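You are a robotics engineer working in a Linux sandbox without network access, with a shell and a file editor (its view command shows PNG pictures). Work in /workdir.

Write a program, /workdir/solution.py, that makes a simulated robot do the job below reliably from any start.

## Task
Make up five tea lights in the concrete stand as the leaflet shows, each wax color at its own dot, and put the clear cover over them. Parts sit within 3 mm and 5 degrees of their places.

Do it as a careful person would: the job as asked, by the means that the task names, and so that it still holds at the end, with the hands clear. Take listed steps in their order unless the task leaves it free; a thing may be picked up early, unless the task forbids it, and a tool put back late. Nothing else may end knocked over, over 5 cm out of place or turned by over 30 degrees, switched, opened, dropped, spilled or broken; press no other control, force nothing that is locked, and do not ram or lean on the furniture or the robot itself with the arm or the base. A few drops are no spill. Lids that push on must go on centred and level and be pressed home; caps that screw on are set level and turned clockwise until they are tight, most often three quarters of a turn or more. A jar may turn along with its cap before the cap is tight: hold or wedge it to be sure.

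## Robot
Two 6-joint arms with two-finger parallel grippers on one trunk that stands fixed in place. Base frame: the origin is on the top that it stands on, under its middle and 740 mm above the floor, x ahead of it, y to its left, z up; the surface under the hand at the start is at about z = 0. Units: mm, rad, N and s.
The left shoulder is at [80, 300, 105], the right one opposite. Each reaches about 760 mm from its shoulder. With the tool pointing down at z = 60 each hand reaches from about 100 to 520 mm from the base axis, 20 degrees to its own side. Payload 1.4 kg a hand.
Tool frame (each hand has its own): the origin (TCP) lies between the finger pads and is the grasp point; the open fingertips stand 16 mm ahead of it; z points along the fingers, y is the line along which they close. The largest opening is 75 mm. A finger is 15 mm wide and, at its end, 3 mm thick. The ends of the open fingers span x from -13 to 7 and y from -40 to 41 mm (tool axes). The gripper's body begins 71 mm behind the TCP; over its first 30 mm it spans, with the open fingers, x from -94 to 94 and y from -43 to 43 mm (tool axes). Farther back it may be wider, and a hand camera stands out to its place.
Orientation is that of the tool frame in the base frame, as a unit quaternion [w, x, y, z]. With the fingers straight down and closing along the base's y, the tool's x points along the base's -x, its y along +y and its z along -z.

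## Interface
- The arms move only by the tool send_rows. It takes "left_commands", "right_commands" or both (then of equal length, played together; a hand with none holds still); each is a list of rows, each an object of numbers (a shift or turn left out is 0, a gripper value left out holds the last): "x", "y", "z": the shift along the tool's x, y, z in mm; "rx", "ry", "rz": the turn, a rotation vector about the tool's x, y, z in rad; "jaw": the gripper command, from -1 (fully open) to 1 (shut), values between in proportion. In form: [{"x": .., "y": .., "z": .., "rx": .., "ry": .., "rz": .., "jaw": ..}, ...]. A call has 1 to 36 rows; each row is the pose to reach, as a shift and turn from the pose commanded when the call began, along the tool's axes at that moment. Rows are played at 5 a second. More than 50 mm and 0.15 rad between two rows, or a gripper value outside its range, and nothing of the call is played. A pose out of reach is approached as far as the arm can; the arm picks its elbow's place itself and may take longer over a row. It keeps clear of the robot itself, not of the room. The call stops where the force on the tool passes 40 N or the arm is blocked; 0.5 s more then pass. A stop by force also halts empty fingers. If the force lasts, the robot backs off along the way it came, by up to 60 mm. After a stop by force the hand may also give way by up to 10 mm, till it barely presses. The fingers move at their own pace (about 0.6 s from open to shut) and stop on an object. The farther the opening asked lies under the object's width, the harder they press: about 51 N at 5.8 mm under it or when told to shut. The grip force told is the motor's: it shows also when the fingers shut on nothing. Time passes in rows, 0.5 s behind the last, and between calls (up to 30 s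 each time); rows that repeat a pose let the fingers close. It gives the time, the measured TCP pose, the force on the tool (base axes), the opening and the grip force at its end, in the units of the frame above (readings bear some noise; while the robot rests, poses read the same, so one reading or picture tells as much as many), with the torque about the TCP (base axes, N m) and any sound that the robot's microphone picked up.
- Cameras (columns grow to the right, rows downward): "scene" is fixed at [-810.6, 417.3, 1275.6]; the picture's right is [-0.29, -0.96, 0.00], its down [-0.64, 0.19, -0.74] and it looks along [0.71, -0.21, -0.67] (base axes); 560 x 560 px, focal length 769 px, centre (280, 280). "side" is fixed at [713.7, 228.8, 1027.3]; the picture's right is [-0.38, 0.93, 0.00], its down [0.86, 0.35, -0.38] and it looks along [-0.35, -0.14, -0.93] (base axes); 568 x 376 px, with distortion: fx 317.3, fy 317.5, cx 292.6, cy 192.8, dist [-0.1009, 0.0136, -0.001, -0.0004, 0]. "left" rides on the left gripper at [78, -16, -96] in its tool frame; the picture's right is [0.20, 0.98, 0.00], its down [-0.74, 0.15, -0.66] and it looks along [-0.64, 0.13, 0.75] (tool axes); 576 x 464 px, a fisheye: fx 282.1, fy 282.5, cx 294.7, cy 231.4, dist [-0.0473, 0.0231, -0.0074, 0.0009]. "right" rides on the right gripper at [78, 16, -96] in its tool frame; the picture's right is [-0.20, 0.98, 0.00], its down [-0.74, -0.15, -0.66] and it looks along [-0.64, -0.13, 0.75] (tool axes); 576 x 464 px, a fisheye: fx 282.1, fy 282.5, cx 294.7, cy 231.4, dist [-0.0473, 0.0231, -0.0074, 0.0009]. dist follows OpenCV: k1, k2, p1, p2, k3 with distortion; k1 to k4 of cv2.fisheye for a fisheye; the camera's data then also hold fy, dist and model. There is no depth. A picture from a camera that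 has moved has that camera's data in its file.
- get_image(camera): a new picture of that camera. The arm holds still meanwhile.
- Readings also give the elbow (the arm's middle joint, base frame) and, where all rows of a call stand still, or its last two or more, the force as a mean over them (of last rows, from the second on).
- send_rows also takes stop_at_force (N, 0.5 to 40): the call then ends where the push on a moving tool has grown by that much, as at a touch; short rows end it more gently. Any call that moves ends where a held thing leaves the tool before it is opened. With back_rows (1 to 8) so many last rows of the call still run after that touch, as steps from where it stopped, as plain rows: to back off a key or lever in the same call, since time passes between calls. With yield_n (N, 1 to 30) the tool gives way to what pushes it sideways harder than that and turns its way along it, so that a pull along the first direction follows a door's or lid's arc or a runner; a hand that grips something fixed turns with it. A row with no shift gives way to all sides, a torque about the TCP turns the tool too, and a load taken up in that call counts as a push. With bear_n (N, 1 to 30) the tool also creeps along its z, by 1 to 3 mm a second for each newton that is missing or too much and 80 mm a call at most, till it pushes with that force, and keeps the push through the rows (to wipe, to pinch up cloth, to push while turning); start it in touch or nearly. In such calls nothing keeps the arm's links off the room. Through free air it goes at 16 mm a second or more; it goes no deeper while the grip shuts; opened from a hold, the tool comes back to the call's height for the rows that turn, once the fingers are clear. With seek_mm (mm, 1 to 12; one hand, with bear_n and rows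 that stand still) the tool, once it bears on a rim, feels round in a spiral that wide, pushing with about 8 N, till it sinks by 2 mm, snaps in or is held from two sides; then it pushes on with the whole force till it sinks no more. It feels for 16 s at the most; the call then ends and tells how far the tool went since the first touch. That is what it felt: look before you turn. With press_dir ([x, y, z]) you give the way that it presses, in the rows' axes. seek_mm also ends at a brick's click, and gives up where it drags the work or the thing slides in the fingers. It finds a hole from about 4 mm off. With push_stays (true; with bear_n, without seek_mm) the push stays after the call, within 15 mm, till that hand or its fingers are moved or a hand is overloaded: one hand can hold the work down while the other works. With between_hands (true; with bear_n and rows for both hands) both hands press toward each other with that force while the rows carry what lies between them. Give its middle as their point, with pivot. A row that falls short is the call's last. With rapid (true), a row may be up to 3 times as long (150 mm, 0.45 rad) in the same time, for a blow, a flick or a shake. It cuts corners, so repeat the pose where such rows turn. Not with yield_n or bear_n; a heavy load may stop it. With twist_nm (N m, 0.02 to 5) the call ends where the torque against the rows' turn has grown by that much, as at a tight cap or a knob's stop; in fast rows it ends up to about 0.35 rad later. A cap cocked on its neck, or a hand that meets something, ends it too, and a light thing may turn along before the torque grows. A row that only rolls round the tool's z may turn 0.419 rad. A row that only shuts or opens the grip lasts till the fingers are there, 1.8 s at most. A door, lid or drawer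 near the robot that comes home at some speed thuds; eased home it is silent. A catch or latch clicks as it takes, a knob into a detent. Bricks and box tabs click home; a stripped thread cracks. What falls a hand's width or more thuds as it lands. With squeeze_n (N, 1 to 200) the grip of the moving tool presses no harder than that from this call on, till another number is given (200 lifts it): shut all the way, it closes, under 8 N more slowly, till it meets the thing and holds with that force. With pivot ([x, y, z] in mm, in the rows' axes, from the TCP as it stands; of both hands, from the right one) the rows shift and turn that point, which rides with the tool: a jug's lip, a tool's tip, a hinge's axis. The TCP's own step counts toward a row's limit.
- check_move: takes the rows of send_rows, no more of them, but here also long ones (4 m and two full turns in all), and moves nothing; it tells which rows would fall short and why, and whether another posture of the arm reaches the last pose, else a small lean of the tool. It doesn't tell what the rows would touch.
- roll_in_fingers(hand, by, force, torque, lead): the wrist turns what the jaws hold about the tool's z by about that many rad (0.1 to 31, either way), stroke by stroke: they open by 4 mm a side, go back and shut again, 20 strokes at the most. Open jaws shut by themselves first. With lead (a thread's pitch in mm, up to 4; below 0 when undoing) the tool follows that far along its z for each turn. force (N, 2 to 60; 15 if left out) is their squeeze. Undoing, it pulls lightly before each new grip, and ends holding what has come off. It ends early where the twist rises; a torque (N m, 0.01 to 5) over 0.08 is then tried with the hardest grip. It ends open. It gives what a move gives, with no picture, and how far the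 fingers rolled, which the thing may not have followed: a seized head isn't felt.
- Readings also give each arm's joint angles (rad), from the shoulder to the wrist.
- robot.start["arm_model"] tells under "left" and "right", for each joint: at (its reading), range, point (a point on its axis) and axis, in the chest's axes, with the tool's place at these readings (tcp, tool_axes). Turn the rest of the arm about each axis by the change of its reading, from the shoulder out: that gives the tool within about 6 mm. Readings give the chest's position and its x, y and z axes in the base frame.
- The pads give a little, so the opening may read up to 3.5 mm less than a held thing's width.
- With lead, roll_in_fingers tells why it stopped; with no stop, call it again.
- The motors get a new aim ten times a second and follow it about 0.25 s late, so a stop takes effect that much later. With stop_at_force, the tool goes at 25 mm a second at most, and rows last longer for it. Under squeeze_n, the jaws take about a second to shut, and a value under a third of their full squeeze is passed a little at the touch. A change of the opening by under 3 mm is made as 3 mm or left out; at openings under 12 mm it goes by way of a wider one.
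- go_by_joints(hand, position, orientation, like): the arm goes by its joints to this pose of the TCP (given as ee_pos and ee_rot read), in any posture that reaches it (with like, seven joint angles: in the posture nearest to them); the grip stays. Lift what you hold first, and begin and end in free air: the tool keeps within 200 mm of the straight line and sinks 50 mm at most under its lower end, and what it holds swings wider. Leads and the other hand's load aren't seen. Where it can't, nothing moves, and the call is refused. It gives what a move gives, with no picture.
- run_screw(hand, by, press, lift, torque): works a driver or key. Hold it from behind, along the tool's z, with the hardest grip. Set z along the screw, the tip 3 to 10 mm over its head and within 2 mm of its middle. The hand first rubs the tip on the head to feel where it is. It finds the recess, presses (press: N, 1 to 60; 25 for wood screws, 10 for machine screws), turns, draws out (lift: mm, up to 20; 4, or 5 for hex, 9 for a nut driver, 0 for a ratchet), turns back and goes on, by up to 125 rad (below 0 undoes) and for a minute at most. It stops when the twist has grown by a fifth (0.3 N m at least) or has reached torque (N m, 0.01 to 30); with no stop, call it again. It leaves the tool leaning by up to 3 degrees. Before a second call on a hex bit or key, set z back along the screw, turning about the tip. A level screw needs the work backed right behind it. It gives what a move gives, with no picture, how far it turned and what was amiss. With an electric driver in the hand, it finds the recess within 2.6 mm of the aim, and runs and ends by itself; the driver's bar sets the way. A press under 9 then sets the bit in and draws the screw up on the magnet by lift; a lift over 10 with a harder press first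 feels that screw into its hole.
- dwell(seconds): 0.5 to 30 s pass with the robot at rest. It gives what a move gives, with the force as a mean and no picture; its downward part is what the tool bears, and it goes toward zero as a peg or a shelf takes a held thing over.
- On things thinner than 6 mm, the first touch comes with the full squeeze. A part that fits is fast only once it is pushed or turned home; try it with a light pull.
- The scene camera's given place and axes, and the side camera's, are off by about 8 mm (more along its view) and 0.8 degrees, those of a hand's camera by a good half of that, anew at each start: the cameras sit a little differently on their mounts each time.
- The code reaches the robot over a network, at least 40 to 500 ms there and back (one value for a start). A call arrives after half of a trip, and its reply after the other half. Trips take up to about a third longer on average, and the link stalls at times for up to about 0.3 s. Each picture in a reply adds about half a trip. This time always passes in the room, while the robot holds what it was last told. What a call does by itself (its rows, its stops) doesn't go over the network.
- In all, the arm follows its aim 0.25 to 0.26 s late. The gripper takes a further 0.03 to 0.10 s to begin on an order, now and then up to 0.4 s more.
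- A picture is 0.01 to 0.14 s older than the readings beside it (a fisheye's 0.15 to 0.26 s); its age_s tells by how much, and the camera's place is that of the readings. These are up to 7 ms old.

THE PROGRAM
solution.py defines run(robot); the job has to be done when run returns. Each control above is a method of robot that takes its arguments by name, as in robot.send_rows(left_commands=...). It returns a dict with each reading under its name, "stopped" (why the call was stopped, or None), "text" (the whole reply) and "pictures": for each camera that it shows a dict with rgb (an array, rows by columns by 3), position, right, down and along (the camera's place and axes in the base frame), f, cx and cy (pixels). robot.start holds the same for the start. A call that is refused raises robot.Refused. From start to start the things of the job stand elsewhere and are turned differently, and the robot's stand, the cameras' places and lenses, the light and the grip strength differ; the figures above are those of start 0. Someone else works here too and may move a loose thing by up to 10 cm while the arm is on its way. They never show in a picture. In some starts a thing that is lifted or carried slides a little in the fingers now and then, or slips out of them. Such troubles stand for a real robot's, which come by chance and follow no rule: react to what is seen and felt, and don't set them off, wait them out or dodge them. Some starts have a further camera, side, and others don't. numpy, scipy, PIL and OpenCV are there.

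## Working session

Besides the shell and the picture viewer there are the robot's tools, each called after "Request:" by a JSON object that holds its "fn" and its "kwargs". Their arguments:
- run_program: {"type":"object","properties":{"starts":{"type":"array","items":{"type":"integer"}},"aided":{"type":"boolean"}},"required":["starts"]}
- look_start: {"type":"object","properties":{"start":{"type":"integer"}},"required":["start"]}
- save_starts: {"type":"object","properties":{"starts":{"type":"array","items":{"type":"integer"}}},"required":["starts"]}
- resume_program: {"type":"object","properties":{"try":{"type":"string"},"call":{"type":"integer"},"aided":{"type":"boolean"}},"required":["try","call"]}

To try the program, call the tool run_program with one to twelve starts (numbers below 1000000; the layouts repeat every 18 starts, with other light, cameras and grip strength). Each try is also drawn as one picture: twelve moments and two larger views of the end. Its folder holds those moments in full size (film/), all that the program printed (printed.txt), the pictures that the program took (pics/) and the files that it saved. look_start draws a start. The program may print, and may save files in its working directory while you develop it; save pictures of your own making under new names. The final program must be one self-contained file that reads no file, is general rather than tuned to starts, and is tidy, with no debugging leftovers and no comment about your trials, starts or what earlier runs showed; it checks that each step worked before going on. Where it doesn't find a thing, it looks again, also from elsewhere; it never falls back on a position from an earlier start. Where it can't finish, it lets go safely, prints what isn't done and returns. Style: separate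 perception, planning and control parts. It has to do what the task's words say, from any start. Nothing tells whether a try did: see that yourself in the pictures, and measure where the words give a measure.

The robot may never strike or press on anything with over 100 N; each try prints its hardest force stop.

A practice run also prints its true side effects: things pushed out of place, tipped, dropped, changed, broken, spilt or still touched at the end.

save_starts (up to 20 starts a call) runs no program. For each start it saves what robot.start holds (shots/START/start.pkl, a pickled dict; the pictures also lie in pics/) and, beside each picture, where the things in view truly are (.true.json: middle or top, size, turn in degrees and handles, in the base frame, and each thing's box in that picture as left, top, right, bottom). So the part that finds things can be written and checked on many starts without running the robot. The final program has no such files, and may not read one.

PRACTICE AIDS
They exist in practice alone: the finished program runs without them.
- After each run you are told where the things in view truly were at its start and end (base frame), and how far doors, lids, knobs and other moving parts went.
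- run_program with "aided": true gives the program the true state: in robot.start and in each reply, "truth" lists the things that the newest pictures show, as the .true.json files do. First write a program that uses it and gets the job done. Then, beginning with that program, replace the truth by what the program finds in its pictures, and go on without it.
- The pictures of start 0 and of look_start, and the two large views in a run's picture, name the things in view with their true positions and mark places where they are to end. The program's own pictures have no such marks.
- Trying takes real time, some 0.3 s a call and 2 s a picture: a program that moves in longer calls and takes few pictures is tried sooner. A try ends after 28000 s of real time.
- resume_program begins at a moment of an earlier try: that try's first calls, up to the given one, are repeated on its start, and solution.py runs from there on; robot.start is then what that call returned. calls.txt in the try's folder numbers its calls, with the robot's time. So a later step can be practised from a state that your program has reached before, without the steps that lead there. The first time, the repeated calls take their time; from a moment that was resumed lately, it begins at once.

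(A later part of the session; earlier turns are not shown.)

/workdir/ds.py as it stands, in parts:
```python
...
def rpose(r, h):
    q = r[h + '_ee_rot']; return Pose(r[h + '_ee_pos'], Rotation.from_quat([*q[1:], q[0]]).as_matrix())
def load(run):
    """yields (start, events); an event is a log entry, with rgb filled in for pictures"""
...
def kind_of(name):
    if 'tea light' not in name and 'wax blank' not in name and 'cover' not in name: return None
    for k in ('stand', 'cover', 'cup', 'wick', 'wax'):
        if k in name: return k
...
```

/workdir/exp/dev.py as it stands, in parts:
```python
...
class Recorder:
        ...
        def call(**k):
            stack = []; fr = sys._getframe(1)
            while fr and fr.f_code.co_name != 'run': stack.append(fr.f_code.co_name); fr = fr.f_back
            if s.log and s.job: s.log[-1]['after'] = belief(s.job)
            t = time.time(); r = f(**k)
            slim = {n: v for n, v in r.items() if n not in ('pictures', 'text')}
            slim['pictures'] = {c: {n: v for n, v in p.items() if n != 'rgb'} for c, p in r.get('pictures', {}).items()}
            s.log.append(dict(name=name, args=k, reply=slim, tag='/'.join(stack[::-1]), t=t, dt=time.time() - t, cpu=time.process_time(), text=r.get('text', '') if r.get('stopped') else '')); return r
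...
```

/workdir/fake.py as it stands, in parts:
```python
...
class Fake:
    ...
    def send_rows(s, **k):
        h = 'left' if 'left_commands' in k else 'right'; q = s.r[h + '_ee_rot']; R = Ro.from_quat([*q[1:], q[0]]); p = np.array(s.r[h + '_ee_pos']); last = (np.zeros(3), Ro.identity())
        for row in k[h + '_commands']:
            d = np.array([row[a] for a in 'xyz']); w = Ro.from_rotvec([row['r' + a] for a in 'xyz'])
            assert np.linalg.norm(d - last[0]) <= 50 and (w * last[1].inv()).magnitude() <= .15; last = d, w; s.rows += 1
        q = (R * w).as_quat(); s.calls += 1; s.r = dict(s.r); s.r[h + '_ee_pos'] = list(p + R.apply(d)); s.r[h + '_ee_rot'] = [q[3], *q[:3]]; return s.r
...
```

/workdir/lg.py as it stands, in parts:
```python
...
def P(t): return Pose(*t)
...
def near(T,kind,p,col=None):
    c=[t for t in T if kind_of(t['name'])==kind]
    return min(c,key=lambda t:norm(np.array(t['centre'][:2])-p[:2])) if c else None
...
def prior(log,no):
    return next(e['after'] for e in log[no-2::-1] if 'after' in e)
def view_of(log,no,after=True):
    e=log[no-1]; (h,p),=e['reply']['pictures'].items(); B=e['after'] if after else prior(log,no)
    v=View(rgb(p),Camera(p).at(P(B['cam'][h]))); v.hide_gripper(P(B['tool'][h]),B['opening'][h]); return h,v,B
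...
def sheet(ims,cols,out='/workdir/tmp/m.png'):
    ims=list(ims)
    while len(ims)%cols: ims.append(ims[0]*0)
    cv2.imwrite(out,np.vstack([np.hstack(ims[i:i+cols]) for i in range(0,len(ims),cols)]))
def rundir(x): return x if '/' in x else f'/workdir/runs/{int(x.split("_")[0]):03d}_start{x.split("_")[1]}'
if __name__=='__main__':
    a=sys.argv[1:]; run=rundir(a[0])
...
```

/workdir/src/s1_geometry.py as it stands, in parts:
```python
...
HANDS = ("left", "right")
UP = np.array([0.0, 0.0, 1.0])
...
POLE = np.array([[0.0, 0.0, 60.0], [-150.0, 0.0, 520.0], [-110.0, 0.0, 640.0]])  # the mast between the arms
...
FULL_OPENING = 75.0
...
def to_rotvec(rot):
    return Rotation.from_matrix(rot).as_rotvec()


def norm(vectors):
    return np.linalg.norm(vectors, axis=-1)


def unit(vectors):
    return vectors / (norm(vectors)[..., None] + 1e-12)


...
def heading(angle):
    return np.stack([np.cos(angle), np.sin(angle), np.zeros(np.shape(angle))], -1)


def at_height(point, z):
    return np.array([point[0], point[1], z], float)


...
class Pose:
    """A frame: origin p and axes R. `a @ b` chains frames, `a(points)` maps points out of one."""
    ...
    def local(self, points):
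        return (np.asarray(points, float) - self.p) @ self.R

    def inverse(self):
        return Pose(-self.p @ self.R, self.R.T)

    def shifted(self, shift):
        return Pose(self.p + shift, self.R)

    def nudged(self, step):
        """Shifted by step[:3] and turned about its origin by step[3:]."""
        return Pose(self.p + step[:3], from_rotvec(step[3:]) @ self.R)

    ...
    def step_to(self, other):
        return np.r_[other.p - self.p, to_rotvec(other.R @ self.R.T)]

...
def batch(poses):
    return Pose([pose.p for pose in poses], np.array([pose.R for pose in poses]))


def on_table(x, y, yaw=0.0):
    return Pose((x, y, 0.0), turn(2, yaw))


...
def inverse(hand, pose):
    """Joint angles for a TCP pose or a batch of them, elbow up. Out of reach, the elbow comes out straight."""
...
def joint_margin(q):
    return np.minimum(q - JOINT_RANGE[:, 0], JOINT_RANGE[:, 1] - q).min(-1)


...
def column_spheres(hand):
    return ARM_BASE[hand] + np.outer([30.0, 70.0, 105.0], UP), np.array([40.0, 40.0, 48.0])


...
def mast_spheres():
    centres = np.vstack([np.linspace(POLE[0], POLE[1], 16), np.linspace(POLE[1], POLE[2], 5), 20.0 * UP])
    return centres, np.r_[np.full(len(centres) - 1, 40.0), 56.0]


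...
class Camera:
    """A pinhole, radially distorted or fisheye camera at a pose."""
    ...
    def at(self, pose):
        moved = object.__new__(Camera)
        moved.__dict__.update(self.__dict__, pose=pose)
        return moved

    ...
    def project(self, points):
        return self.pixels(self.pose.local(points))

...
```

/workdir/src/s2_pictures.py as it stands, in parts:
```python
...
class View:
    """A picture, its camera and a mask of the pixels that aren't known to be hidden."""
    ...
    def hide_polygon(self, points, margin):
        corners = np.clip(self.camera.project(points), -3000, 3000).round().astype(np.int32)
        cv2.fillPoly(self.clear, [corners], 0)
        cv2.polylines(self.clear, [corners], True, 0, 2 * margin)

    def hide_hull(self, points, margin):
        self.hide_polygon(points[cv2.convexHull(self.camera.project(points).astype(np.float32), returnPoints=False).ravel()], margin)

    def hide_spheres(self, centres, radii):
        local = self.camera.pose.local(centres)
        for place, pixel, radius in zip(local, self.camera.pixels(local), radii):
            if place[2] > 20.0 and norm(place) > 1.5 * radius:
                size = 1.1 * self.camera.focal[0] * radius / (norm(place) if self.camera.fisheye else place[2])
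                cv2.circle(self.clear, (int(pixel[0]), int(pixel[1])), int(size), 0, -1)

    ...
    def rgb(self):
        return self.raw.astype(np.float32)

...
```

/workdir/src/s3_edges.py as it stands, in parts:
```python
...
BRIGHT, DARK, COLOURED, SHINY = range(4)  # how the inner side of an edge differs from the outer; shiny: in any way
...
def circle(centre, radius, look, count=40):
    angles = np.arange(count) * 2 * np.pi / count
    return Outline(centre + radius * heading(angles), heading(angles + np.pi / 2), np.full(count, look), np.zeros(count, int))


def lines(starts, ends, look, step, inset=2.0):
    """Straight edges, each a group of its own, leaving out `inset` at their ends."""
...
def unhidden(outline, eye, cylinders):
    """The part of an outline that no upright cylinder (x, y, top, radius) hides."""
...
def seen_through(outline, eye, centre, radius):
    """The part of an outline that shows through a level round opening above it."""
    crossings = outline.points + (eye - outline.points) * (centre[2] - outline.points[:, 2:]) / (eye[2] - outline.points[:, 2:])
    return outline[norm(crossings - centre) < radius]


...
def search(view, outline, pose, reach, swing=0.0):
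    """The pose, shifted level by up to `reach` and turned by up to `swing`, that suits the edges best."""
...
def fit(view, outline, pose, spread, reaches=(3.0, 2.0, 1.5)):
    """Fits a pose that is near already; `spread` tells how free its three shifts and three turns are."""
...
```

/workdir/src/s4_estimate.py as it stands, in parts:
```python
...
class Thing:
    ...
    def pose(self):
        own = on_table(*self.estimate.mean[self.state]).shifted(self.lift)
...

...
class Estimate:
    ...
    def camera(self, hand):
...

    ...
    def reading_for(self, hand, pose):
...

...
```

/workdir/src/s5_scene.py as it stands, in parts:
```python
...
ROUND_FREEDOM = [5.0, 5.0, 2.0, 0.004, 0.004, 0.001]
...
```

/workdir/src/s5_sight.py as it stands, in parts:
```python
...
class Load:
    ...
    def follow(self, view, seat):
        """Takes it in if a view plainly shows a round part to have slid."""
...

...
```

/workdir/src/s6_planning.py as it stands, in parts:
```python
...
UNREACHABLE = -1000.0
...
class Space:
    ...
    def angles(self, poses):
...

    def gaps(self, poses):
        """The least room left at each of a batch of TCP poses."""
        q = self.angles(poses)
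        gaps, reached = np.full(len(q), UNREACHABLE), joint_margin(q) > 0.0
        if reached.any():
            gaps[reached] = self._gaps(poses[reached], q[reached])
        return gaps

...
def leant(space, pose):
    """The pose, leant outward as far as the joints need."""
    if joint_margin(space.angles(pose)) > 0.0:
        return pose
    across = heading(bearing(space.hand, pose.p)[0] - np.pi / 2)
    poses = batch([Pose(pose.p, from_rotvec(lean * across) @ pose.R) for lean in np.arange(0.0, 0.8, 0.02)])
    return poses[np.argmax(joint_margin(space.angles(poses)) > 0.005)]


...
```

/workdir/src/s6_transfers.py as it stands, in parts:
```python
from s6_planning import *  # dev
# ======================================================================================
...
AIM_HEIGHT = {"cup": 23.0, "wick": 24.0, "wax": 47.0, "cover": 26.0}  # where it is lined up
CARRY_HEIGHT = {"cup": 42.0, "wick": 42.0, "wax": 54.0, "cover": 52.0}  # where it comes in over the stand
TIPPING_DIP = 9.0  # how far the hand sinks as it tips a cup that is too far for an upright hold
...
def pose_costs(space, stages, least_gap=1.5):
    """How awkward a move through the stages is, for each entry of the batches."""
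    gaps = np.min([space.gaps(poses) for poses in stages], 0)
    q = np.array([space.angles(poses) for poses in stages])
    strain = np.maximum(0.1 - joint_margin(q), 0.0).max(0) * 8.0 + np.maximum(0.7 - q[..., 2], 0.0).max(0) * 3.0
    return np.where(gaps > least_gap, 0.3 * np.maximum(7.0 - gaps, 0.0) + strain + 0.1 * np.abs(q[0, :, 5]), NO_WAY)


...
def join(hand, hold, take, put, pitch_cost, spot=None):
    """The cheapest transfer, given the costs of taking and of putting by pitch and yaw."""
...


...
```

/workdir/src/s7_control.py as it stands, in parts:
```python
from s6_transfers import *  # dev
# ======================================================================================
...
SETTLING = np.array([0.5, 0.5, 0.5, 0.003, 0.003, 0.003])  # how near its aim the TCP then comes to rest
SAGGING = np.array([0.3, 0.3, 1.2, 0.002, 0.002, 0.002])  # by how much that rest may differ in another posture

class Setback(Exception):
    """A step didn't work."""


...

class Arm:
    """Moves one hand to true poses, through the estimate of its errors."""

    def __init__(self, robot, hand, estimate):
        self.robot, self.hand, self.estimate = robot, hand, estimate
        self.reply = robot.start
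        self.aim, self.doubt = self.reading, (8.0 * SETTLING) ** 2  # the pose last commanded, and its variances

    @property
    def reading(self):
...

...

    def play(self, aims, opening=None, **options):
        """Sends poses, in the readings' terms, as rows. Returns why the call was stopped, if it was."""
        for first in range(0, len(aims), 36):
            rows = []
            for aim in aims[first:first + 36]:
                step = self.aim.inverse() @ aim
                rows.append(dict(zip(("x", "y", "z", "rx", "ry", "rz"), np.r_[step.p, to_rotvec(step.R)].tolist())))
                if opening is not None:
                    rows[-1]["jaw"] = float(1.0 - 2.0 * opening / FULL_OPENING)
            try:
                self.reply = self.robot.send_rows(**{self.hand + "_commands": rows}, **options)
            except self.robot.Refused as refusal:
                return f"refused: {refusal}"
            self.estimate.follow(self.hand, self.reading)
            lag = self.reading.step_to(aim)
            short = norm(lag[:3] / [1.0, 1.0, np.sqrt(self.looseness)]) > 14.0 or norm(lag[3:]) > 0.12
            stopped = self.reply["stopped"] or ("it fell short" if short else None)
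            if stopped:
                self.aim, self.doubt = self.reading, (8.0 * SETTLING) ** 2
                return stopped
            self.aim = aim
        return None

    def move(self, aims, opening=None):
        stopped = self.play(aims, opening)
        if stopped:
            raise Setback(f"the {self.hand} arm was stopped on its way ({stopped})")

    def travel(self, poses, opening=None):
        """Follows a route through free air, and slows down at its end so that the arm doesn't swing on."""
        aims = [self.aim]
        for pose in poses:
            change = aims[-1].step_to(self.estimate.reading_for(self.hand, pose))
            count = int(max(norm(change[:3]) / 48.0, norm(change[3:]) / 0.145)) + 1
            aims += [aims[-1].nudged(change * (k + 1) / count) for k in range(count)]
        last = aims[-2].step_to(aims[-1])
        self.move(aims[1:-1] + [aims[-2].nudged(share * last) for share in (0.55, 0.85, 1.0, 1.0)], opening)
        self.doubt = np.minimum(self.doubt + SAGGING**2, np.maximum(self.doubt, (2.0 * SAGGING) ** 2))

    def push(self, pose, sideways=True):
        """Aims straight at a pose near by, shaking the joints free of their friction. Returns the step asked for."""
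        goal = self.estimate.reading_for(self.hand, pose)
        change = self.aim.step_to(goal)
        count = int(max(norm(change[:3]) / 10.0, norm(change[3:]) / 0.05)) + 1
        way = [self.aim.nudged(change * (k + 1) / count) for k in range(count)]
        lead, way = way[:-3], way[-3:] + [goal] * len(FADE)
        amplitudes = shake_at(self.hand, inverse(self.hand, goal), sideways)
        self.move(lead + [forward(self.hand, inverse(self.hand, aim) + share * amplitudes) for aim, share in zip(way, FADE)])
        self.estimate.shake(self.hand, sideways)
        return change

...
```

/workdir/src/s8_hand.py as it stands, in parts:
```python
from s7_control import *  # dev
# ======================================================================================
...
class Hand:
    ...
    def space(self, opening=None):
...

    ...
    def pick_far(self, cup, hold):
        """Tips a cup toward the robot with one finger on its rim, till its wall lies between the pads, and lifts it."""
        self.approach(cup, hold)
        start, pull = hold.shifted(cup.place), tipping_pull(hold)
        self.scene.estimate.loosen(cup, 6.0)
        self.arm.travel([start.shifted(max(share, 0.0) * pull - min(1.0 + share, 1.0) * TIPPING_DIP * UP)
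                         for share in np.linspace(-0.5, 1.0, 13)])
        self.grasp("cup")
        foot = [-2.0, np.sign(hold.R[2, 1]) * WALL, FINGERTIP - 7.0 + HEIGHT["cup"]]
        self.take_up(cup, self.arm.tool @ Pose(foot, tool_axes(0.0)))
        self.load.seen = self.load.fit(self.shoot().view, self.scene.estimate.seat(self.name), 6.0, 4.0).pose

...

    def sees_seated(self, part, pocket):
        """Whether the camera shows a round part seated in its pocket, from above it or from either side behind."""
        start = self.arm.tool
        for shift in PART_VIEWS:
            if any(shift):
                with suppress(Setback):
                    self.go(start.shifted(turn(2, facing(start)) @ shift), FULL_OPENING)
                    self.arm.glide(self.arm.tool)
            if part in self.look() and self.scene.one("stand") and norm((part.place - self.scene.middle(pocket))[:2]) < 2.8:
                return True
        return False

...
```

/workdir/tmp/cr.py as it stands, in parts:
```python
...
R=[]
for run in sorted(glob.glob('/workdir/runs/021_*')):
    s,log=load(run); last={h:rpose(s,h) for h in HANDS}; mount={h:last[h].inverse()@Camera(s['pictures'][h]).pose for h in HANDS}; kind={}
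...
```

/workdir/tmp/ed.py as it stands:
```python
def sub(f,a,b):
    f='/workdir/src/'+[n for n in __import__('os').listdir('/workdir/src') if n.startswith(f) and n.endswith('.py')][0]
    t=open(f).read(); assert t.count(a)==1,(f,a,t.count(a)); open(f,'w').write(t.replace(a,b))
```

```bash
cd /workdir; grep -n "" runs/021_start107/printed.txt | head -20 | cut -c1-120; python3 lg.py 21_107 370 380 | cut -c1-150; cat > tmp/q6.py <<'E'
import sys; sys.path.insert(0,'/workdir')
from lg import *
s,log=load(rundir('21_107'))
ims=[]
c=[]
for e in log:
    if e['name']=='get_image':
        h,=e['reply']['pictures']; T=P(e['after']['cam'][h]); l=T.local([0,0,20.])
        if l[2]>.75*norm(l) and norm(l)<330: c.append(e['no'])
print(c)
for no in c[:2]+c[len(c)//2:len(c)//2+1]:
    h,v,B=view_of(log,no); v.clear[:]=1; v.hide_spheres(*mast_spheres()); v.hide_spheres(*column_spheres(h))
    im=np.clip((v.raw[...,::-1]/255.)**.6*255,0,255).astype(np.uint8).copy(); cs,_=cv2.findContours(v.clear,cv2.RETR_LIST,cv2.CHAIN_APPROX_NONE); cv2.drawContours(im,cs,-1,(0,0,255),1)
    for r,z in((45,0),(45,40),(30,100)):
        for q in v.camera.project(circle(z*UP,r,0,40).points): cv2.circle(im,tuple(q.round().astype(int)),1,(0,255,0),-1)
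    ims.append(im)
sheet(ims,3)
E
python3 tmp/q6.py
```

```text
1:#48 Setback: the cup isn't seen where it was.
2:#143 Setback: the cup has slid in the fingers.
3:#326 Setback: the wick isn't seen where it was.
4:#338 Setback: the wick isn't seen where it was.
5:#351 Setback: the wick isn't seen where it was.
6:#363 Setback: the wick isn't seen where it was.
7:#373 Setback: the right arm was stopped on its way (it fell short).
8:#376 Setback: the wick isn't seen where it was.
9:#389 Setback: the wick isn't seen where it was.
10:#402 Setback: the wick isn't seen where it was.
11:#414 Setback: the wick isn't seen where it was.
12:#427 Setback: the wick isn't seen where it was.
13:#439 Setback: the wick isn't seen where it was.
14:#451 Setback: the wick isn't seen where it was.
15:#461 Setback: the right arm was stopped on its way (it fell short).
16:#462 Not done: 1 x wick isn't in place.
17:#462 Not done: 5 x wax isn't in place.
18:#462 Not done: 1 x cover isn't in place.
19:#462 [462 calls 912s cpu 92s 312MB vm]
370    PIC find/survey
371 r find/survey/go 23 [-10.3  72.   13. ] tcp [  77.6 -130.2  109.8] p14 op 75.1 g 0.1 F [-0.2, 1.6, -1.0] 
372    PIC find/survey
373 r pick/approach/go 17 [10.4 73.3 33.2] tcp [ 51.6 -86.8  69.4] p32 op 20.0 g 0.1 F [-1.2, 2.9, 4.4] 
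374 r pick/approach/go 10 [-6.3 -3.7 14.7] tcp [ 55.6 -71.6  59.6] p39 op 20.0 g 0.0 F [-1.6, -1.7, -1.9] 
375    PIC pick/approach/sight
376    PIC pick/approach/sight
377 r recover/grip 2 [0. 0. 0.] tcp [ 55.8 -72.1  59.5] p39 op 20.0 g 0.0 F [-1.0, -0.3, -0.6] 
378 r recover/withdraw 4 [-0.7 -0.9 -5.2] tcp [ 58.5 -73.8  63.6] p39 op 20.0 g 0.0 F [-0.9, 0.8, -1.1] 
379 r find/survey/go 14 [  55.3  -44.5 -110. ] tcp [174.7 -99.4 113.4] p7 op 75.1 g 0.1 F [-0.2, 0.9, 0.2] 
380    PIC find/survey
[3, 42, 44, 305, 307, 309, 311, 313, 325, 326, 331, 333, 335, 337, 338, 344, 346, 348, 350, 351, 354, 356, 358, 362, 363, 366, 368, 370, 375, 376, 380, 382, 384, 388, 389, 393, 395, 397, 401, 402, 405, 407, 409, 413, 414, 418, 420, 422, 426, 427, 430, 432, 434, 438, 439, 442, 444, 446, 450, 451, 454, 456, 458]
```

View /workdir/tmp/m.png

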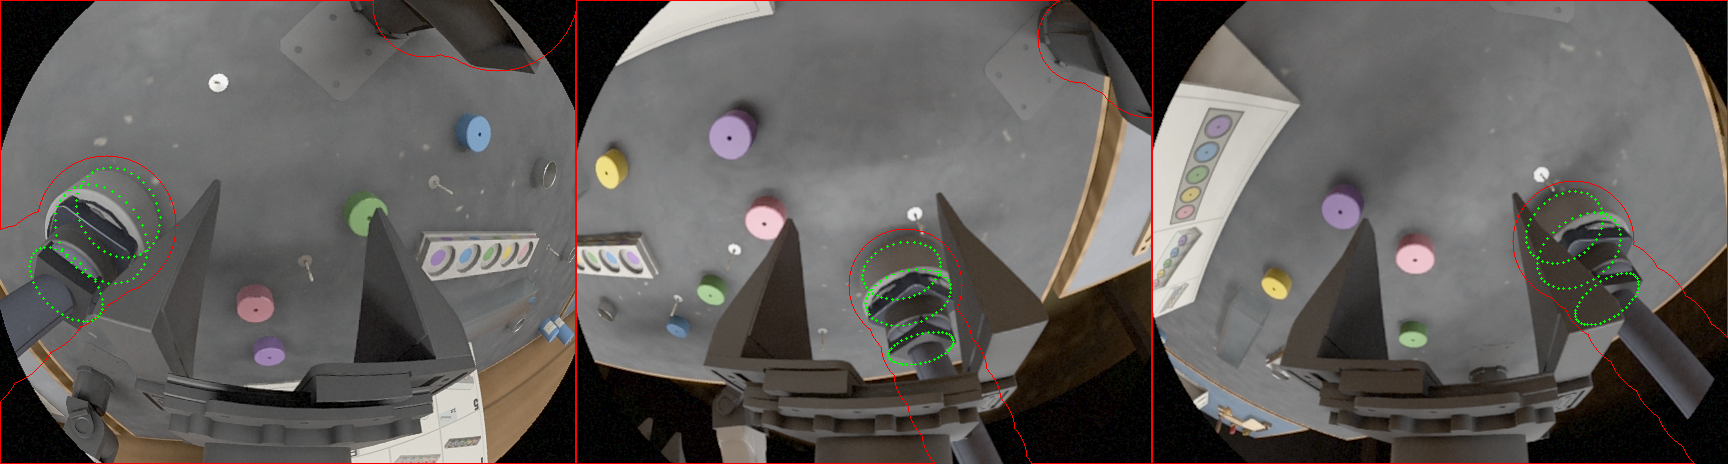

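```bash
cd /workdir/tmp; cat > e1.py <<'E'
from ed import sub
# pacing, aim tracking
sub('s7_control','''

class Setback(Exception):''','''PACE = np.array([45.0, 45.0, 45.0, 0.14, 0.14, 0.14, 0.15, 0.2])  # the most in a row, for the TCP, the shoulder and the elbow
EASING = 0.16  # the share of that pace which is gained or lost in a row
MOST_ROWS = 36


class Setback(Exception):''')
sub('s7_control','''class Arm:
''','''def paced(hand, way, top):
    """Rows along a way that ease off at its ends and corners, so that the soft joints don't swing."""
    steps = np.array([pose.step_to(then) for pose, then in itertools.pairwise(way)])
    efforts = np.c_[steps, np.diff(inverse(hand, batch(way))[:, 1:3], axis=0)] / PACE
    marks = np.r_[0.0, np.cumsum(norm(efforts) + 1e-6)]
    limits = np.r_[0.0, EASING / (norm(np.diff(unit(efforts), axis=0)) + 1e-6), 0.0]
    fine = np.linspace(0.0, marks[-1], 2001)
    speeds = np.minimum(np.sqrt(limits**2 + 2 * EASING * np.abs(fine[1::2, None] - marks)).min(1), top)
    times = np.r_[0.0, np.cumsum(fine[2] / speeds)]
    reached = np.interp(np.linspace(0.0, times[-1], int(times[-1]) + 2)[1:-1], times, fine[::2])
    places = np.interp(reached, marks, np.arange(len(way)))
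    return [way[int(place)].nudged(place % 1.0 * steps[int(place)]) for place in places] + [way[-1]] * 2


class Arm:
''')
s=open('../src/s7_control.py').read()
a=s.index('    def play('); b=s.index('    def push(')
s=s[:a]+'''    def play(self, aims, opening=None, **options):
        """Sends poses, in the readings' terms, as rows. Returns why the call was stopped, if it was."""
        for first in range(0, len(aims), MOST_ROWS):
            rows = []
            for aim in aims[first:first + MOST_ROWS]:
                step = self.aim.inverse() @ aim
                rows.append(dict(zip(("x", "y", "z", "rx", "ry", "rz"), np.r_[step.p, to_rotvec(step.R)].tolist())))
                if opening is not None:
                    rows[-1]["jaw"] = float(1.0 - 2.0 * opening / FULL_OPENING)
            try:
                self.reply = self.robot.send_rows(**{self.hand + "_commands": rows}, **options)
            except self.robot.Refused as refusal:
                return f"refused: {refusal}"
            self.estimate.follow(self.hand, self.reading)
            if self.reply["stopped"]:
                self.aim, self.doubt = self.reading, (8.0 * SETTLING) ** 2
                return self.reply["stopped"]
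            self.aim = aim
        return None

    def move(self, aims, opening=None):
        """Plays rows. If the arm falls short of the last one, its aim is taken back so that it doesn't press."""
        stopped = self.play(aims, opening)
        lag = self.reading.step_to(self.aim)
        if norm(lag[:3] / [1.0, 1.0, np.sqrt(self.looseness)]) > 14.0 or norm(lag[3:]) > 0.12:
            self.play(paced(self.hand, [self.aim, self.reading], 1.0))
            stopped = stopped or "it fell short"
        if stopped:
            raise Setback(f"the {self.hand} arm was stopped on its way ({stopped})")

    def travel(self, poses, opening=None, pace=1.0):
        """Follows a route through free air, with a halt halfway if it is too long for one call."""
        aims = paced(self.hand, [self.aim] + [self.estimate.reading_for(self.hand, pose) for pose in poses], pace)
        if len(aims) > MOST_ROWS and len(poses) > 1:
            self.travel(poses[:len(poses) // 2], opening, pace)
            self.travel(poses[len(poses) // 2:], opening, pace)
        else:
            self.move(aims, opening)
            self.doubt = np.minimum(self.doubt + SAGGING**2, np.maximum(self.doubt, (2.0 * SAGGING) ** 2))

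'''+s[b:]
open('../src/s7_control.py','w').write(s)
sub('s8_hand','''        self.arm.travel([start.shifted(max(share, 0.0) * pull - min(1.0 + share, 1.0) * TIPPING_DIP * UP)
                         for share in np.linspace(-0.5, 1.0, 13)])
''','''        self.arm.travel([start.shifted(share * pull - TIPPING_DIP * UP) for share in (0.0, 1.0)], pace=0.04)
''')
# joint limits hold for the true angles too
sub('s6_planning','''    def gaps(self, poses):
        """The least room left at each of a batch of TCP poses."""
        q = self.angles(poses)
        gaps, reached = np.full(len(q), UNREACHABLE), joint_margin(q) > 0.0
''','''    def margins(self, poses):
        """How far the joints are from their limits, both as they will read and as they truly stand."""
        return np.minimum(joint_margin(self.angles(poses)), joint_margin(inverse(self.hand, poses)))

    def gaps(self, poses):
        """The least room left at each of a batch of TCP poses."""
        q = self.angles(poses)
        gaps, reached = np.full(len(q), UNREACHABLE), self.margins(poses) > 0.0
''')
sub('s6_planning','if joint_margin(space.angles(pose)) > 0.0:','if space.margins(pose) > 0.0:')
sub('s6_planning','joint_margin(space.angles(poses)) > 0.005','space.margins(poses) > 0.005')
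sub('s6_transfers','''    strain = np.maximum(0.1 - joint_margin(q), 0.0).max(0) * 8.0 + np.maximum(0.7 - q[..., 2], 0.0).max(0) * 3.0
''','''    margins = np.min([space.margins(poses) for poses in stages], 0)
    strain = np.maximum(0.1 - margins, 0.0) * 8.0 + np.maximum(0.7 - q[..., 2], 0.0).max(0) * 3.0
''')
sub('s6_transfers','"wick": 42.0, "wax": 54.0','"wick": 48.0, "wax": 54.0')
E
python3 e1.py; cat wk1.py; cd ..
```

```text
from lg import *
rows=[]; ims=[]
for run in sorted(glob.glob('/workdir/runs/017_*')):
    s,log=load(run); n=0
    for e in log:
        B=e.get('after')
        if e['name']!='get_image' or not B: continue
        W=[x for x in B['seated'] if x[0]=='wick']
        if len(W)>n and e['tag'].endswith('put_in/look/shoot'):
            n=len(W); h,v,B=view_of(log,e['no']); tcp=P(B['tool'][h]).p
            T=min((P(x[1]) for x in W),key=lambda T:norm((T.p-tcp)[:2])); eye=T.local(v.camera.pose.p)
            o2=part_outline("wick",eye,True)
            if len(o2)<6: rows.append((len(o2),0,0,0,0,0)); continue
            f=fit(v,o2,search(v,o2,T,3.),ROUND_FREEDOM); st=stem_contrast(v,T)
            rows.append((len(o2),f.seen,f.support,norm((f.pose.p-T.p)[:2]),-9 if st is None else st,np.degrees(np.arctan2(eye[2],norm(eye[:2])))))
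            c=v.camera.project(T(14*UP)); im=cv2.resize(v.raw[...,::-1],None,fx=2,fy=2,interpolation=cv2.INTER_CUBIC); x,y=(c*2).astype(int); im=im[y-90:y+90,x-90:x+90].copy(); cv2.putText(im,f'{run[-2:]}#{e["no"]} {f.support:.2f}',(3,14),0,.45,(0,255,255)); ims.append(im)
A=np.array(rows); print(len(A)); print(np.percentile(A,[0,5,25,50,75,95,100],axis=0).T)
```

```bash
cd /workdir/tmp; cat > e2.py <<'E'
from ed import sub
sub('s1_geometry','''def mast_spheres():
    centres = np.vstack([np.linspace(POLE[0], POLE[1], 16), np.linspace(POLE[1], POLE[2], 5), 20.0 * UP])
    return centres, np.r_[np.full(len(centres) - 1, 40.0), 56.0]
''','''def mast_spheres(foot=True):
    centres = np.vstack([np.linspace(POLE[0], POLE[1], 16), np.linspace(POLE[1], POLE[2], 5)] + [20.0 * UP] * foot)
    return centres, np.where(centres[:, 2] < POLE[0, 2], 56.0, 40.0)
''')
sub('s2_pictures','''    def hide_hull(self, points, margin):
        self.hide_polygon(points[cv2.convexHull(self.camera.project(points).astype(np.float32), returnPoints=False).ravel()], margin)
''','''    def hide_hull(self, points, margin):
        points = points[self.camera.pose.local(points)[:, 2] > 0.0]
        if len(points) > 2:
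            hull = cv2.convexHull(self.camera.project(points).astype(np.float32), returnPoints=False)
            self.hide_polygon(points[hull.ravel()], margin)

    def hide_mast(self):
        self.hide_spheres(*mast_spheres(foot=False))
        rim = 51.0 * heading(np.linspace(0.0, 2 * np.pi, 24))
        self.hide_hull(np.vstack([rim, rim + 50.0 * UP]), 1)
''')
sub('s5_scene','view.hide_spheres(*mast_spheres())','view.hide_mast()')
E
python3 e2.py; cd ..; cat > tmp/wk2.py <<'E'
import sys; sys.path.insert(0,'/workdir')
from lg import *
items=[]
for run in sorted(glob.glob('/workdir/runs/021_*')+glob.glob('/workdir/runs/020_*')):
    s,log=load(run); tool=None; seq=0
    for e in log:
        B=e.get('after')
        if e['name']!='get_image' or not B: continue
        if 'sees_seated' not in e['tag']: seq=0; continue
        seq+=1
        h,v,B=view_of(log,e['no']); tip=P(B['tool'][h])([0,0,16.])
        S=[x for x in B['seated']]
        near_=[x for x in S if norm((P(x[1]).p-tip)[:2])<60]
        prev=prior(log,e['no'])
        # newest part
        k=max((x[0] for x in S),key=['cup','wick','wax','cover'].index)
        if k!='wick': continue
        T=min((P(x[1]) for x in S if x[0]=='wick'),key=lambda T:norm((T.p-tip)[:2]))
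        C=min((P(x[1]) for x in S if x[0]=='cup'),key=lambda C:norm((T.p-C.p)[:2]))
        tw=near(e['reply'].get('truth',[]),'wick',T.p); tc=near(e['reply'].get('truth',[]),'cup',T.p)
        if tw and norm(np.array(tw['centre'][:2])-T.p[:2])>25: tw=None
        items.append((run[-12:].split('/')[-1].replace('_start','_'),e['no'],seq,rgb(e['reply']['pictures'][h]),(v.camera.pose.p,v.camera.pose.R),v.clear,T.p,C.p,tw,tc))
pickle.dump(items,open('/workdir/tmp/wicks.pkl','wb')); print(len(items))
from collections import Counter
print(Counter(i[2] for i in items))
for i in items:
    if i[2]==3 or i[8] is None or i[8]['tilt']>2: print(i[0],i[1],i[2],(i[6]-i[7])[:2].round(1),i[8] and (np.array(i[8]['centre'])-i[9]['centre'],i[8]['tilt']))
E
python3 tmp/wk2.py
```

```text
88
Counter({1: 64, 2: 12, 3: 12})
021_102 583 1 [ 0. -0.] (array([-6.,  0.,  8.]), 11)
021_102 589 3 [ 0. -0.] (array([-6.,  0.,  8.]), 11)
021_104 267 3 [0. 0.] (array([ 0., -1.,  7.]), 0)
021_90 285 1 [-0. -0.] (array([0., 3., 7.]), 5)
021_90 288 2 [-0. -0.] (array([0., 3., 7.]), 5)
021_90 291 3 [-0. -0.] (array([0., 3., 7.]), 5)
021_90 446 3 [-0.1  0. ] (array([ 0., -1.,  7.]), 0)
021_90 526 1 [-0.  -0.1] (array([-13.,   4.,   4.]), 21)
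021_90 528 2 [-0.  -0.1] (array([-13.,   4.,   4.]), 21)
021_90 530 3 [ 0.6 -0.2] (array([-1.,  0.,  7.]), 0)
021_91 311 3 [0. 0.] (array([1., 0., 7.]), 0)
021_91 447 1 [-0.   3.7] (array([-5., -3.,  5.]), 14)
021_91 450 2 [-0.2  4.1] (array([-5., -3.,  5.]), 14)
021_91 453 3 [-0.1  4.1] (array([-5., -3.,  5.]), 14)
021_94 282 1 [-0.  0.] (array([-3.,  0.,  7.]), 6)
021_94 285 2 [-0.  0.] (array([-3.,  0.,  7.]), 6)
021_94 288 3 [-0.  0.] (array([-3.,  0.,  7.]), 6)
021_96 242 3 [0.  0.1] (array([1., 0., 7.]), 0)
021_96 286 3 [-0.  0.] (array([1., 0., 7.]), 0)
021_96 332 3 [-0. -0.] (array([0., 0., 7.]), 0)
021_97 246 3 [ 0. -0.] (array([ 0., -1.,  7.]), 0)
```

```bash
cd /workdir; cat > tmp/wk3.py <<'E'
import sys; sys.path.insert(0,'/workdir')
from lg import *
items=pickle.load(open('/workdir/tmp/wicks.pkl','rb'))
def mk(i):
    v=View(i[3],Camera(i[3]).at(Pose(*i[4]))); v.clear=i[5]; return v
def crop(i,marks=(),sc=2.2,half=48):
    v=mk(i); c=v.camera.project(i[7]+16*UP); im=cv2.resize(v.raw[...,::-1],None,fx=sc,fy=sc,interpolation=cv2.INTER_CUBIC)
    for pts,col in marks:
        for q in v.camera.project(pts): cv2.circle(im,tuple(np.round((q+.5)*sc-.5).astype(int)),1,col,-1)
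    x,y=(c*sc).astype(int); H=int(half*sc); im=im[y-H:y+H,x-H:x+H].copy()
    cv2.putText(im,f'{i[0][1:]}#{i[1]}',(3,12),0,.4,(0,255,255)); return im
if __name__=='__main__':
    sel=[i for k,i in enumerate(items) if i[2]>1 or (k+1<len(items) and items[k+1][2]==2)]
    sheet([crop(i,[(at_height(i[7],43)[None],(0,0,255))]) for i in sel][:36],9)
E
python3 tmp/wk3.py
```

```text
(no output)
```

View /workdir/tmp/m.png

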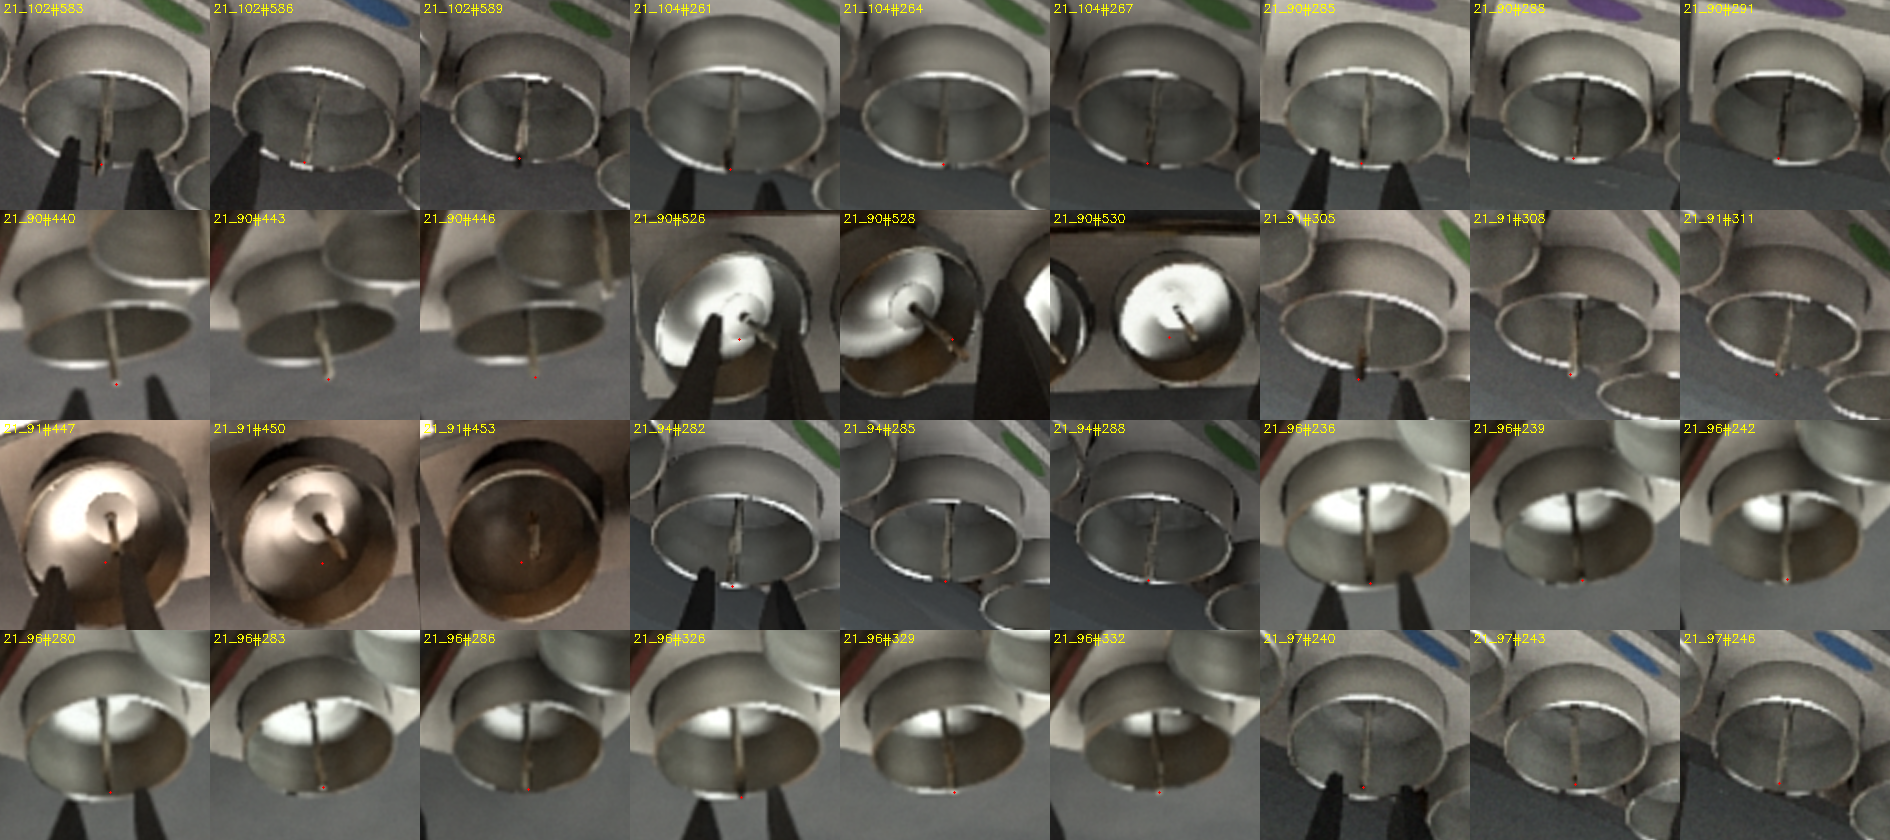

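```bash
cd /workdir; cat > tmp/wk4.py <<'E'
import sys; sys.path.insert(0,'/workdir')
from lg import *
for run in sorted(glob.glob('/workdir/runs/02[01]_*')+glob.glob('/workdir/runs/01[3-9]_*')):
    if not os.path.exists(run+'/rec.pkl'): continue
    s,log=load(run); hist={}
    for e in log:
        T=e['reply'].get('truth',[]); st=near(T,'stand',np.zeros(3))
        if not st: continue
        S=on_table(*st['centre'][:2],np.radians(st['yaw']))
        for t in T:
            if kind_of(t['name'])!='wick' or not 22<t['centre'][2]<31: continue
            l=S.local(t['centre']); k=int(round(l[0]/48))
            if abs(l[1])>20 or abs(k)>2: continue
            w=near(T,'wax',np.array(t['centre'])); on=w is not None and norm(np.array(w['centre'])-t['centre'])<16
            c=near(T,'cup',np.array(t['centre']))
            rec=(t['tilt'],(w['centre'][2],w['tilt']) if on and w['centre'][2]<32 else None,c and c['tilt'])
            H=hist.setdefault(k,[])
            if not H or H[-1][1:]!=rec: H.append((e['no'],)+rec)
    for k,H in hist.items():
        if any(h[1]>1 for h in H): print(run[-12:].split('/')[-1],k,' '.join(f"#{n}:{t}"+(f"w{w[0]:.0f}/{w[1]}" if w else '')+(f"c{c}" if c else '') for n,t,w,c in H[-9:]))
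E
python3 tmp/wk4.py
```

```text
017_start56 -1 #260:0 #270:4 #347:5 #349:1w23/0 #446:0w23/0
017_start61 1 #220:7 #226:2 #354:0w30/0 #356:0w23/0
020_start74 1 #249:0 #251:3 #272:2 #276:1 #347:0 #437:0w30/0 #439:0w23/0
020_start74 0 #270:0 #458:2c2 #460:0w23/0
020_start75 1 #182:0 #188:5 #203:7 #228:0 #346:0w23/0
020_start75 -1 #266:0 #407:2c2 #409:0w23/0
020_start77 -1 #206:0 #208:3 #313:0w23/0
020_start77 0 #225:0 #378:3c1 #380:0w23/0
020_start81 1 #218:0 #220:4 #369:5c4 #373:12 #390:10c2 #391:5 #417:1 #419:0w23/0
020_start81 -1 #258:0 #442:2 #444:0w23/0
020_start86 1 #202:0 #206:2 #273:1 #292:0 #446:4 #448:0w23/0
020_start86 0 #229:4 #233:0 #358:0w31/0 #360:0w23/0
020_start88 1 #211:0 #215:1 #217:5 #232:3 #257:0 #259:1 #407:4c4 #409:0w23/0
021_start102 0 #594:8 #594:11 #595:8 #595:11 #597:3 #695:2 #697:0 #708:1 #709:0
021_start90 2 #283:5 #323:0 #692:0w31/0 #696:0w23/0
021_start90 -1 #750:1 #752:0 #783:16 #785:0 #798:26 #800:5 #813:21 #815:0 #843:0w23/0
021_start90 -2 #615:21c21 #621:37c19 #627:37c18 #629:36c18 #646:36c17 #647:0 #648:10 #673:0 #675:0w23/0
021_start91 0 #301:4 #303:0 #500:0w23/0
021_start91 -2 #560:10 #562:0w23/0
021_start94 0 #280:6 #318:0 #455:0w23/0
021_start97 1 #236:4 #238:0 #411:0w23/0
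```

```bash
cd /workdir; cat > tmp/wk5.py <<'E'
import sys; sys.path.insert(0,'/workdir')
from lg import *
items=[]
for run in sorted(glob.glob('/workdir/runs/021_*')+glob.glob('/workdir/runs/020_*')):
    s,log=load(run)
    for e in log:
        B=e.get('after')
        if e['name']!='get_image' or not B or 'sees_seated' not in e['tag']: continue
        h,v,B=view_of(log,e['no']); T=e['reply'].get('truth',[]); tip=P(B['tool'][h])([0,0,16.])
        if any(x[0]=='wax' for x in B['seated']): continue
        wicks=[P(x[1]).p for x in B['seated'] if x[0]=='wick']
        for x in B['seated']:
            C=P(x[1]).p
            if x[0]!='cup' or norm((C-tip)[:2])>62: continue
            has=any(norm((w-C)[:2])<15 for w in wicks); tw=near(T,'wick',C); tc=near(T,'cup',C)
            if not tc or tc['tilt']>2: continue
            true_has=tw is not None and norm(np.array(tw['centre'][:2])-C[:2])<15 and 24<tw['centre'][2]<31
            if has!=true_has: continue
            items.append((run[-12:].split('/')[-1].replace('_start','_'),e['no'],norm((C-tip)[:2]),rgb(e['reply']['pictures'][h]),(v.camera.pose.p,v.camera.pose.R),v.clear,None,C,tw if has else None,tc))
pickle.dump(items,open('/workdir/tmp/wicks.pkl','wb')); print(len(items),sum(i[8] is not None for i in items))
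E
python3 tmp/wk5.py; cat > tmp/wk6.py <<'E'
from wk3 import *
def outline(eye,r,disc=True):
    side=r*unit(np.cross(UP,eye)); lo,hi=3*UP,30*UP
    stem=lines([lo+side,hi-side],[hi+side,lo-side],SHINY,1.5,0.)
    d=unhidden(circle(0.6*UP,7.1,SHINY,24),eye,[(0,0,31,2.)])
    o=stem+d if disc else stem
    o2=seen_through(o[o.points[:,2]<20],eye,20*UP,18.)
    return o2+o[o.points[:,2]>=20]
for r,disc in((.8,1),(1.,1),(1.2,1),(1.,0)):
    R=[]
    for i in items:
        v=mk(i); T=Pose(at_height(i[7],12.)); o=outline(T.local(v.camera.pose.p),r,disc)
        f=fit(v,o,search(v,o,T,5.),ROUND_FREEDOM)
        R.append((i[8] is not None,i[2]<35,f.seen,f.support,norm((f.pose.p-T.p)[:2])))
    R=np.array(R)
    for has in(1,0):
        m=(R[:,0]==has)&(R[:,2]>.45); print(r,disc,has,m.sum(),np.percentile(R[m,3],[0,2,10,50,90,98,100]),np.percentile(R[m,4],[50,90,98]))
E
cd tmp; python3 wk6.py
```

```text
295 145
0.8 1 1 145 [0.47 0.54 0.64 0.77 0.88 0.94 1.  ] [0.78 2.15 4.69]
0.8 1 0 150 [0.04 0.06 0.12 0.25 0.39 0.47 0.52] [2.87 4.83 5.86]
1.0 1 1 145 [0.45 0.55 0.67 0.8  0.89 0.94 0.97] [0.72 2.41 4.65]
1.0 1 0 150 [0.02 0.06 0.12 0.27 0.4  0.47 0.52] [2.88 4.79 6.12]
1.2 1 1 145 [0.35 0.56 0.65 0.76 0.88 0.93 0.95] [0.82 2.27 3.82]
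1.2 1 0 150 [0.06 0.06 0.1  0.27 0.41 0.48 0.52] [2.9  5.04 6.12]
1.0 0 1 145 [0.47 0.5  0.62 0.79 0.93 0.98 1.  ] [1.75 3.74 6.27]
1.0 0 0 150 [0.03 0.07 0.11 0.29 0.45 0.55 0.61] [3.72 5.6  6.58]
```

```bash
cd /workdir; cat tmp/cr.py; python3 - <<'E'
import sys; sys.path.insert(0,'/workdir')
from lg import *
D={}
for run in sorted(glob.glob('/workdir/runs/021_*')):
    s,log=load(run); last={h:(rpose(s,h),'start') for h in HANDS}; M={h:last[h][0].inverse()@Camera(s['pictures'][h]).pose for h in HANDS}
    for e in log:
        if e['name']=='send_rows':
            h='left' if 'left_commands' in e['args'] else 'right'; last[h]=(rpose(e['reply'],h),'glide' if 'push' in e['tag'] else 'travel' if 'travel' in e['tag'] else 'grip')
        else:
            (h,p),=e['reply']['pictures'].items(); D.setdefault(last[h][1],[]).append(norm((last[h][0]@M[h]).p-p['position']))
for k,v in D.items(): print(k,len(v),np.percentile(v,[10,50,90,97,99,100]))
E
```

```text
import sys; sys.path.insert(0,'/workdir')
from lg import *
R=[]
for run in sorted(glob.glob('/workdir/runs/021_*')):
    s,log=load(run); last={h:rpose(s,h) for h in HANDS}; mount={h:last[h].inverse()@Camera(s['pictures'][h]).pose for h in HANDS}; kind={}
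    for e in log:
        if e['name']=='send_rows':
            h='left' if 'left_commands' in e['args'] else 'right'; last[h]=rpose(e['reply'],h); kind[h]=('push' in e['tag'])
        elif e['name']=='get_image':
            h=e['args']['camera']; p=e['reply']['pictures'][h]; p=dict(p,rgb=s['pictures'][h]['rgb'])
            T=Camera(p).pose@mount[h].inverse(); d=last[h].step_to(T)
            R.append((bearing(h,last[h].p)[1],kind[h],*d[:3],*np.degrees(d[3:])))
            if run.endswith('101') and e['no'] in (348,349,351,352,366,367,380,382,384,386,388,389): print(e['no'],np.round(R[-1],2),p['age_s'])
R=np.array(R)
for push in (0,1):
  for a,b in ((0,300),(300,400),(400,500),(500,560),(560,620),(620,900)):
    m=R[(R[:,0]>a)&(R[:,0]<=b)&(R[:,1]==push)]
    if len(m): print(push,a,len(m),'pos',np.percentile(norm(m[:,2:5]),[50,90,99,100]),'rot',np.percentile(norm(m[:,5:]),[50,90,99]))
travel 1562 [0.32 0.78 1.4  1.72 2.08 6.61]
glide 1284 [0.33 0.77 1.4  1.7  2.01 2.81]
grip 200 [0.33 0.67 1.23 1.54 1.97 2.18]
```

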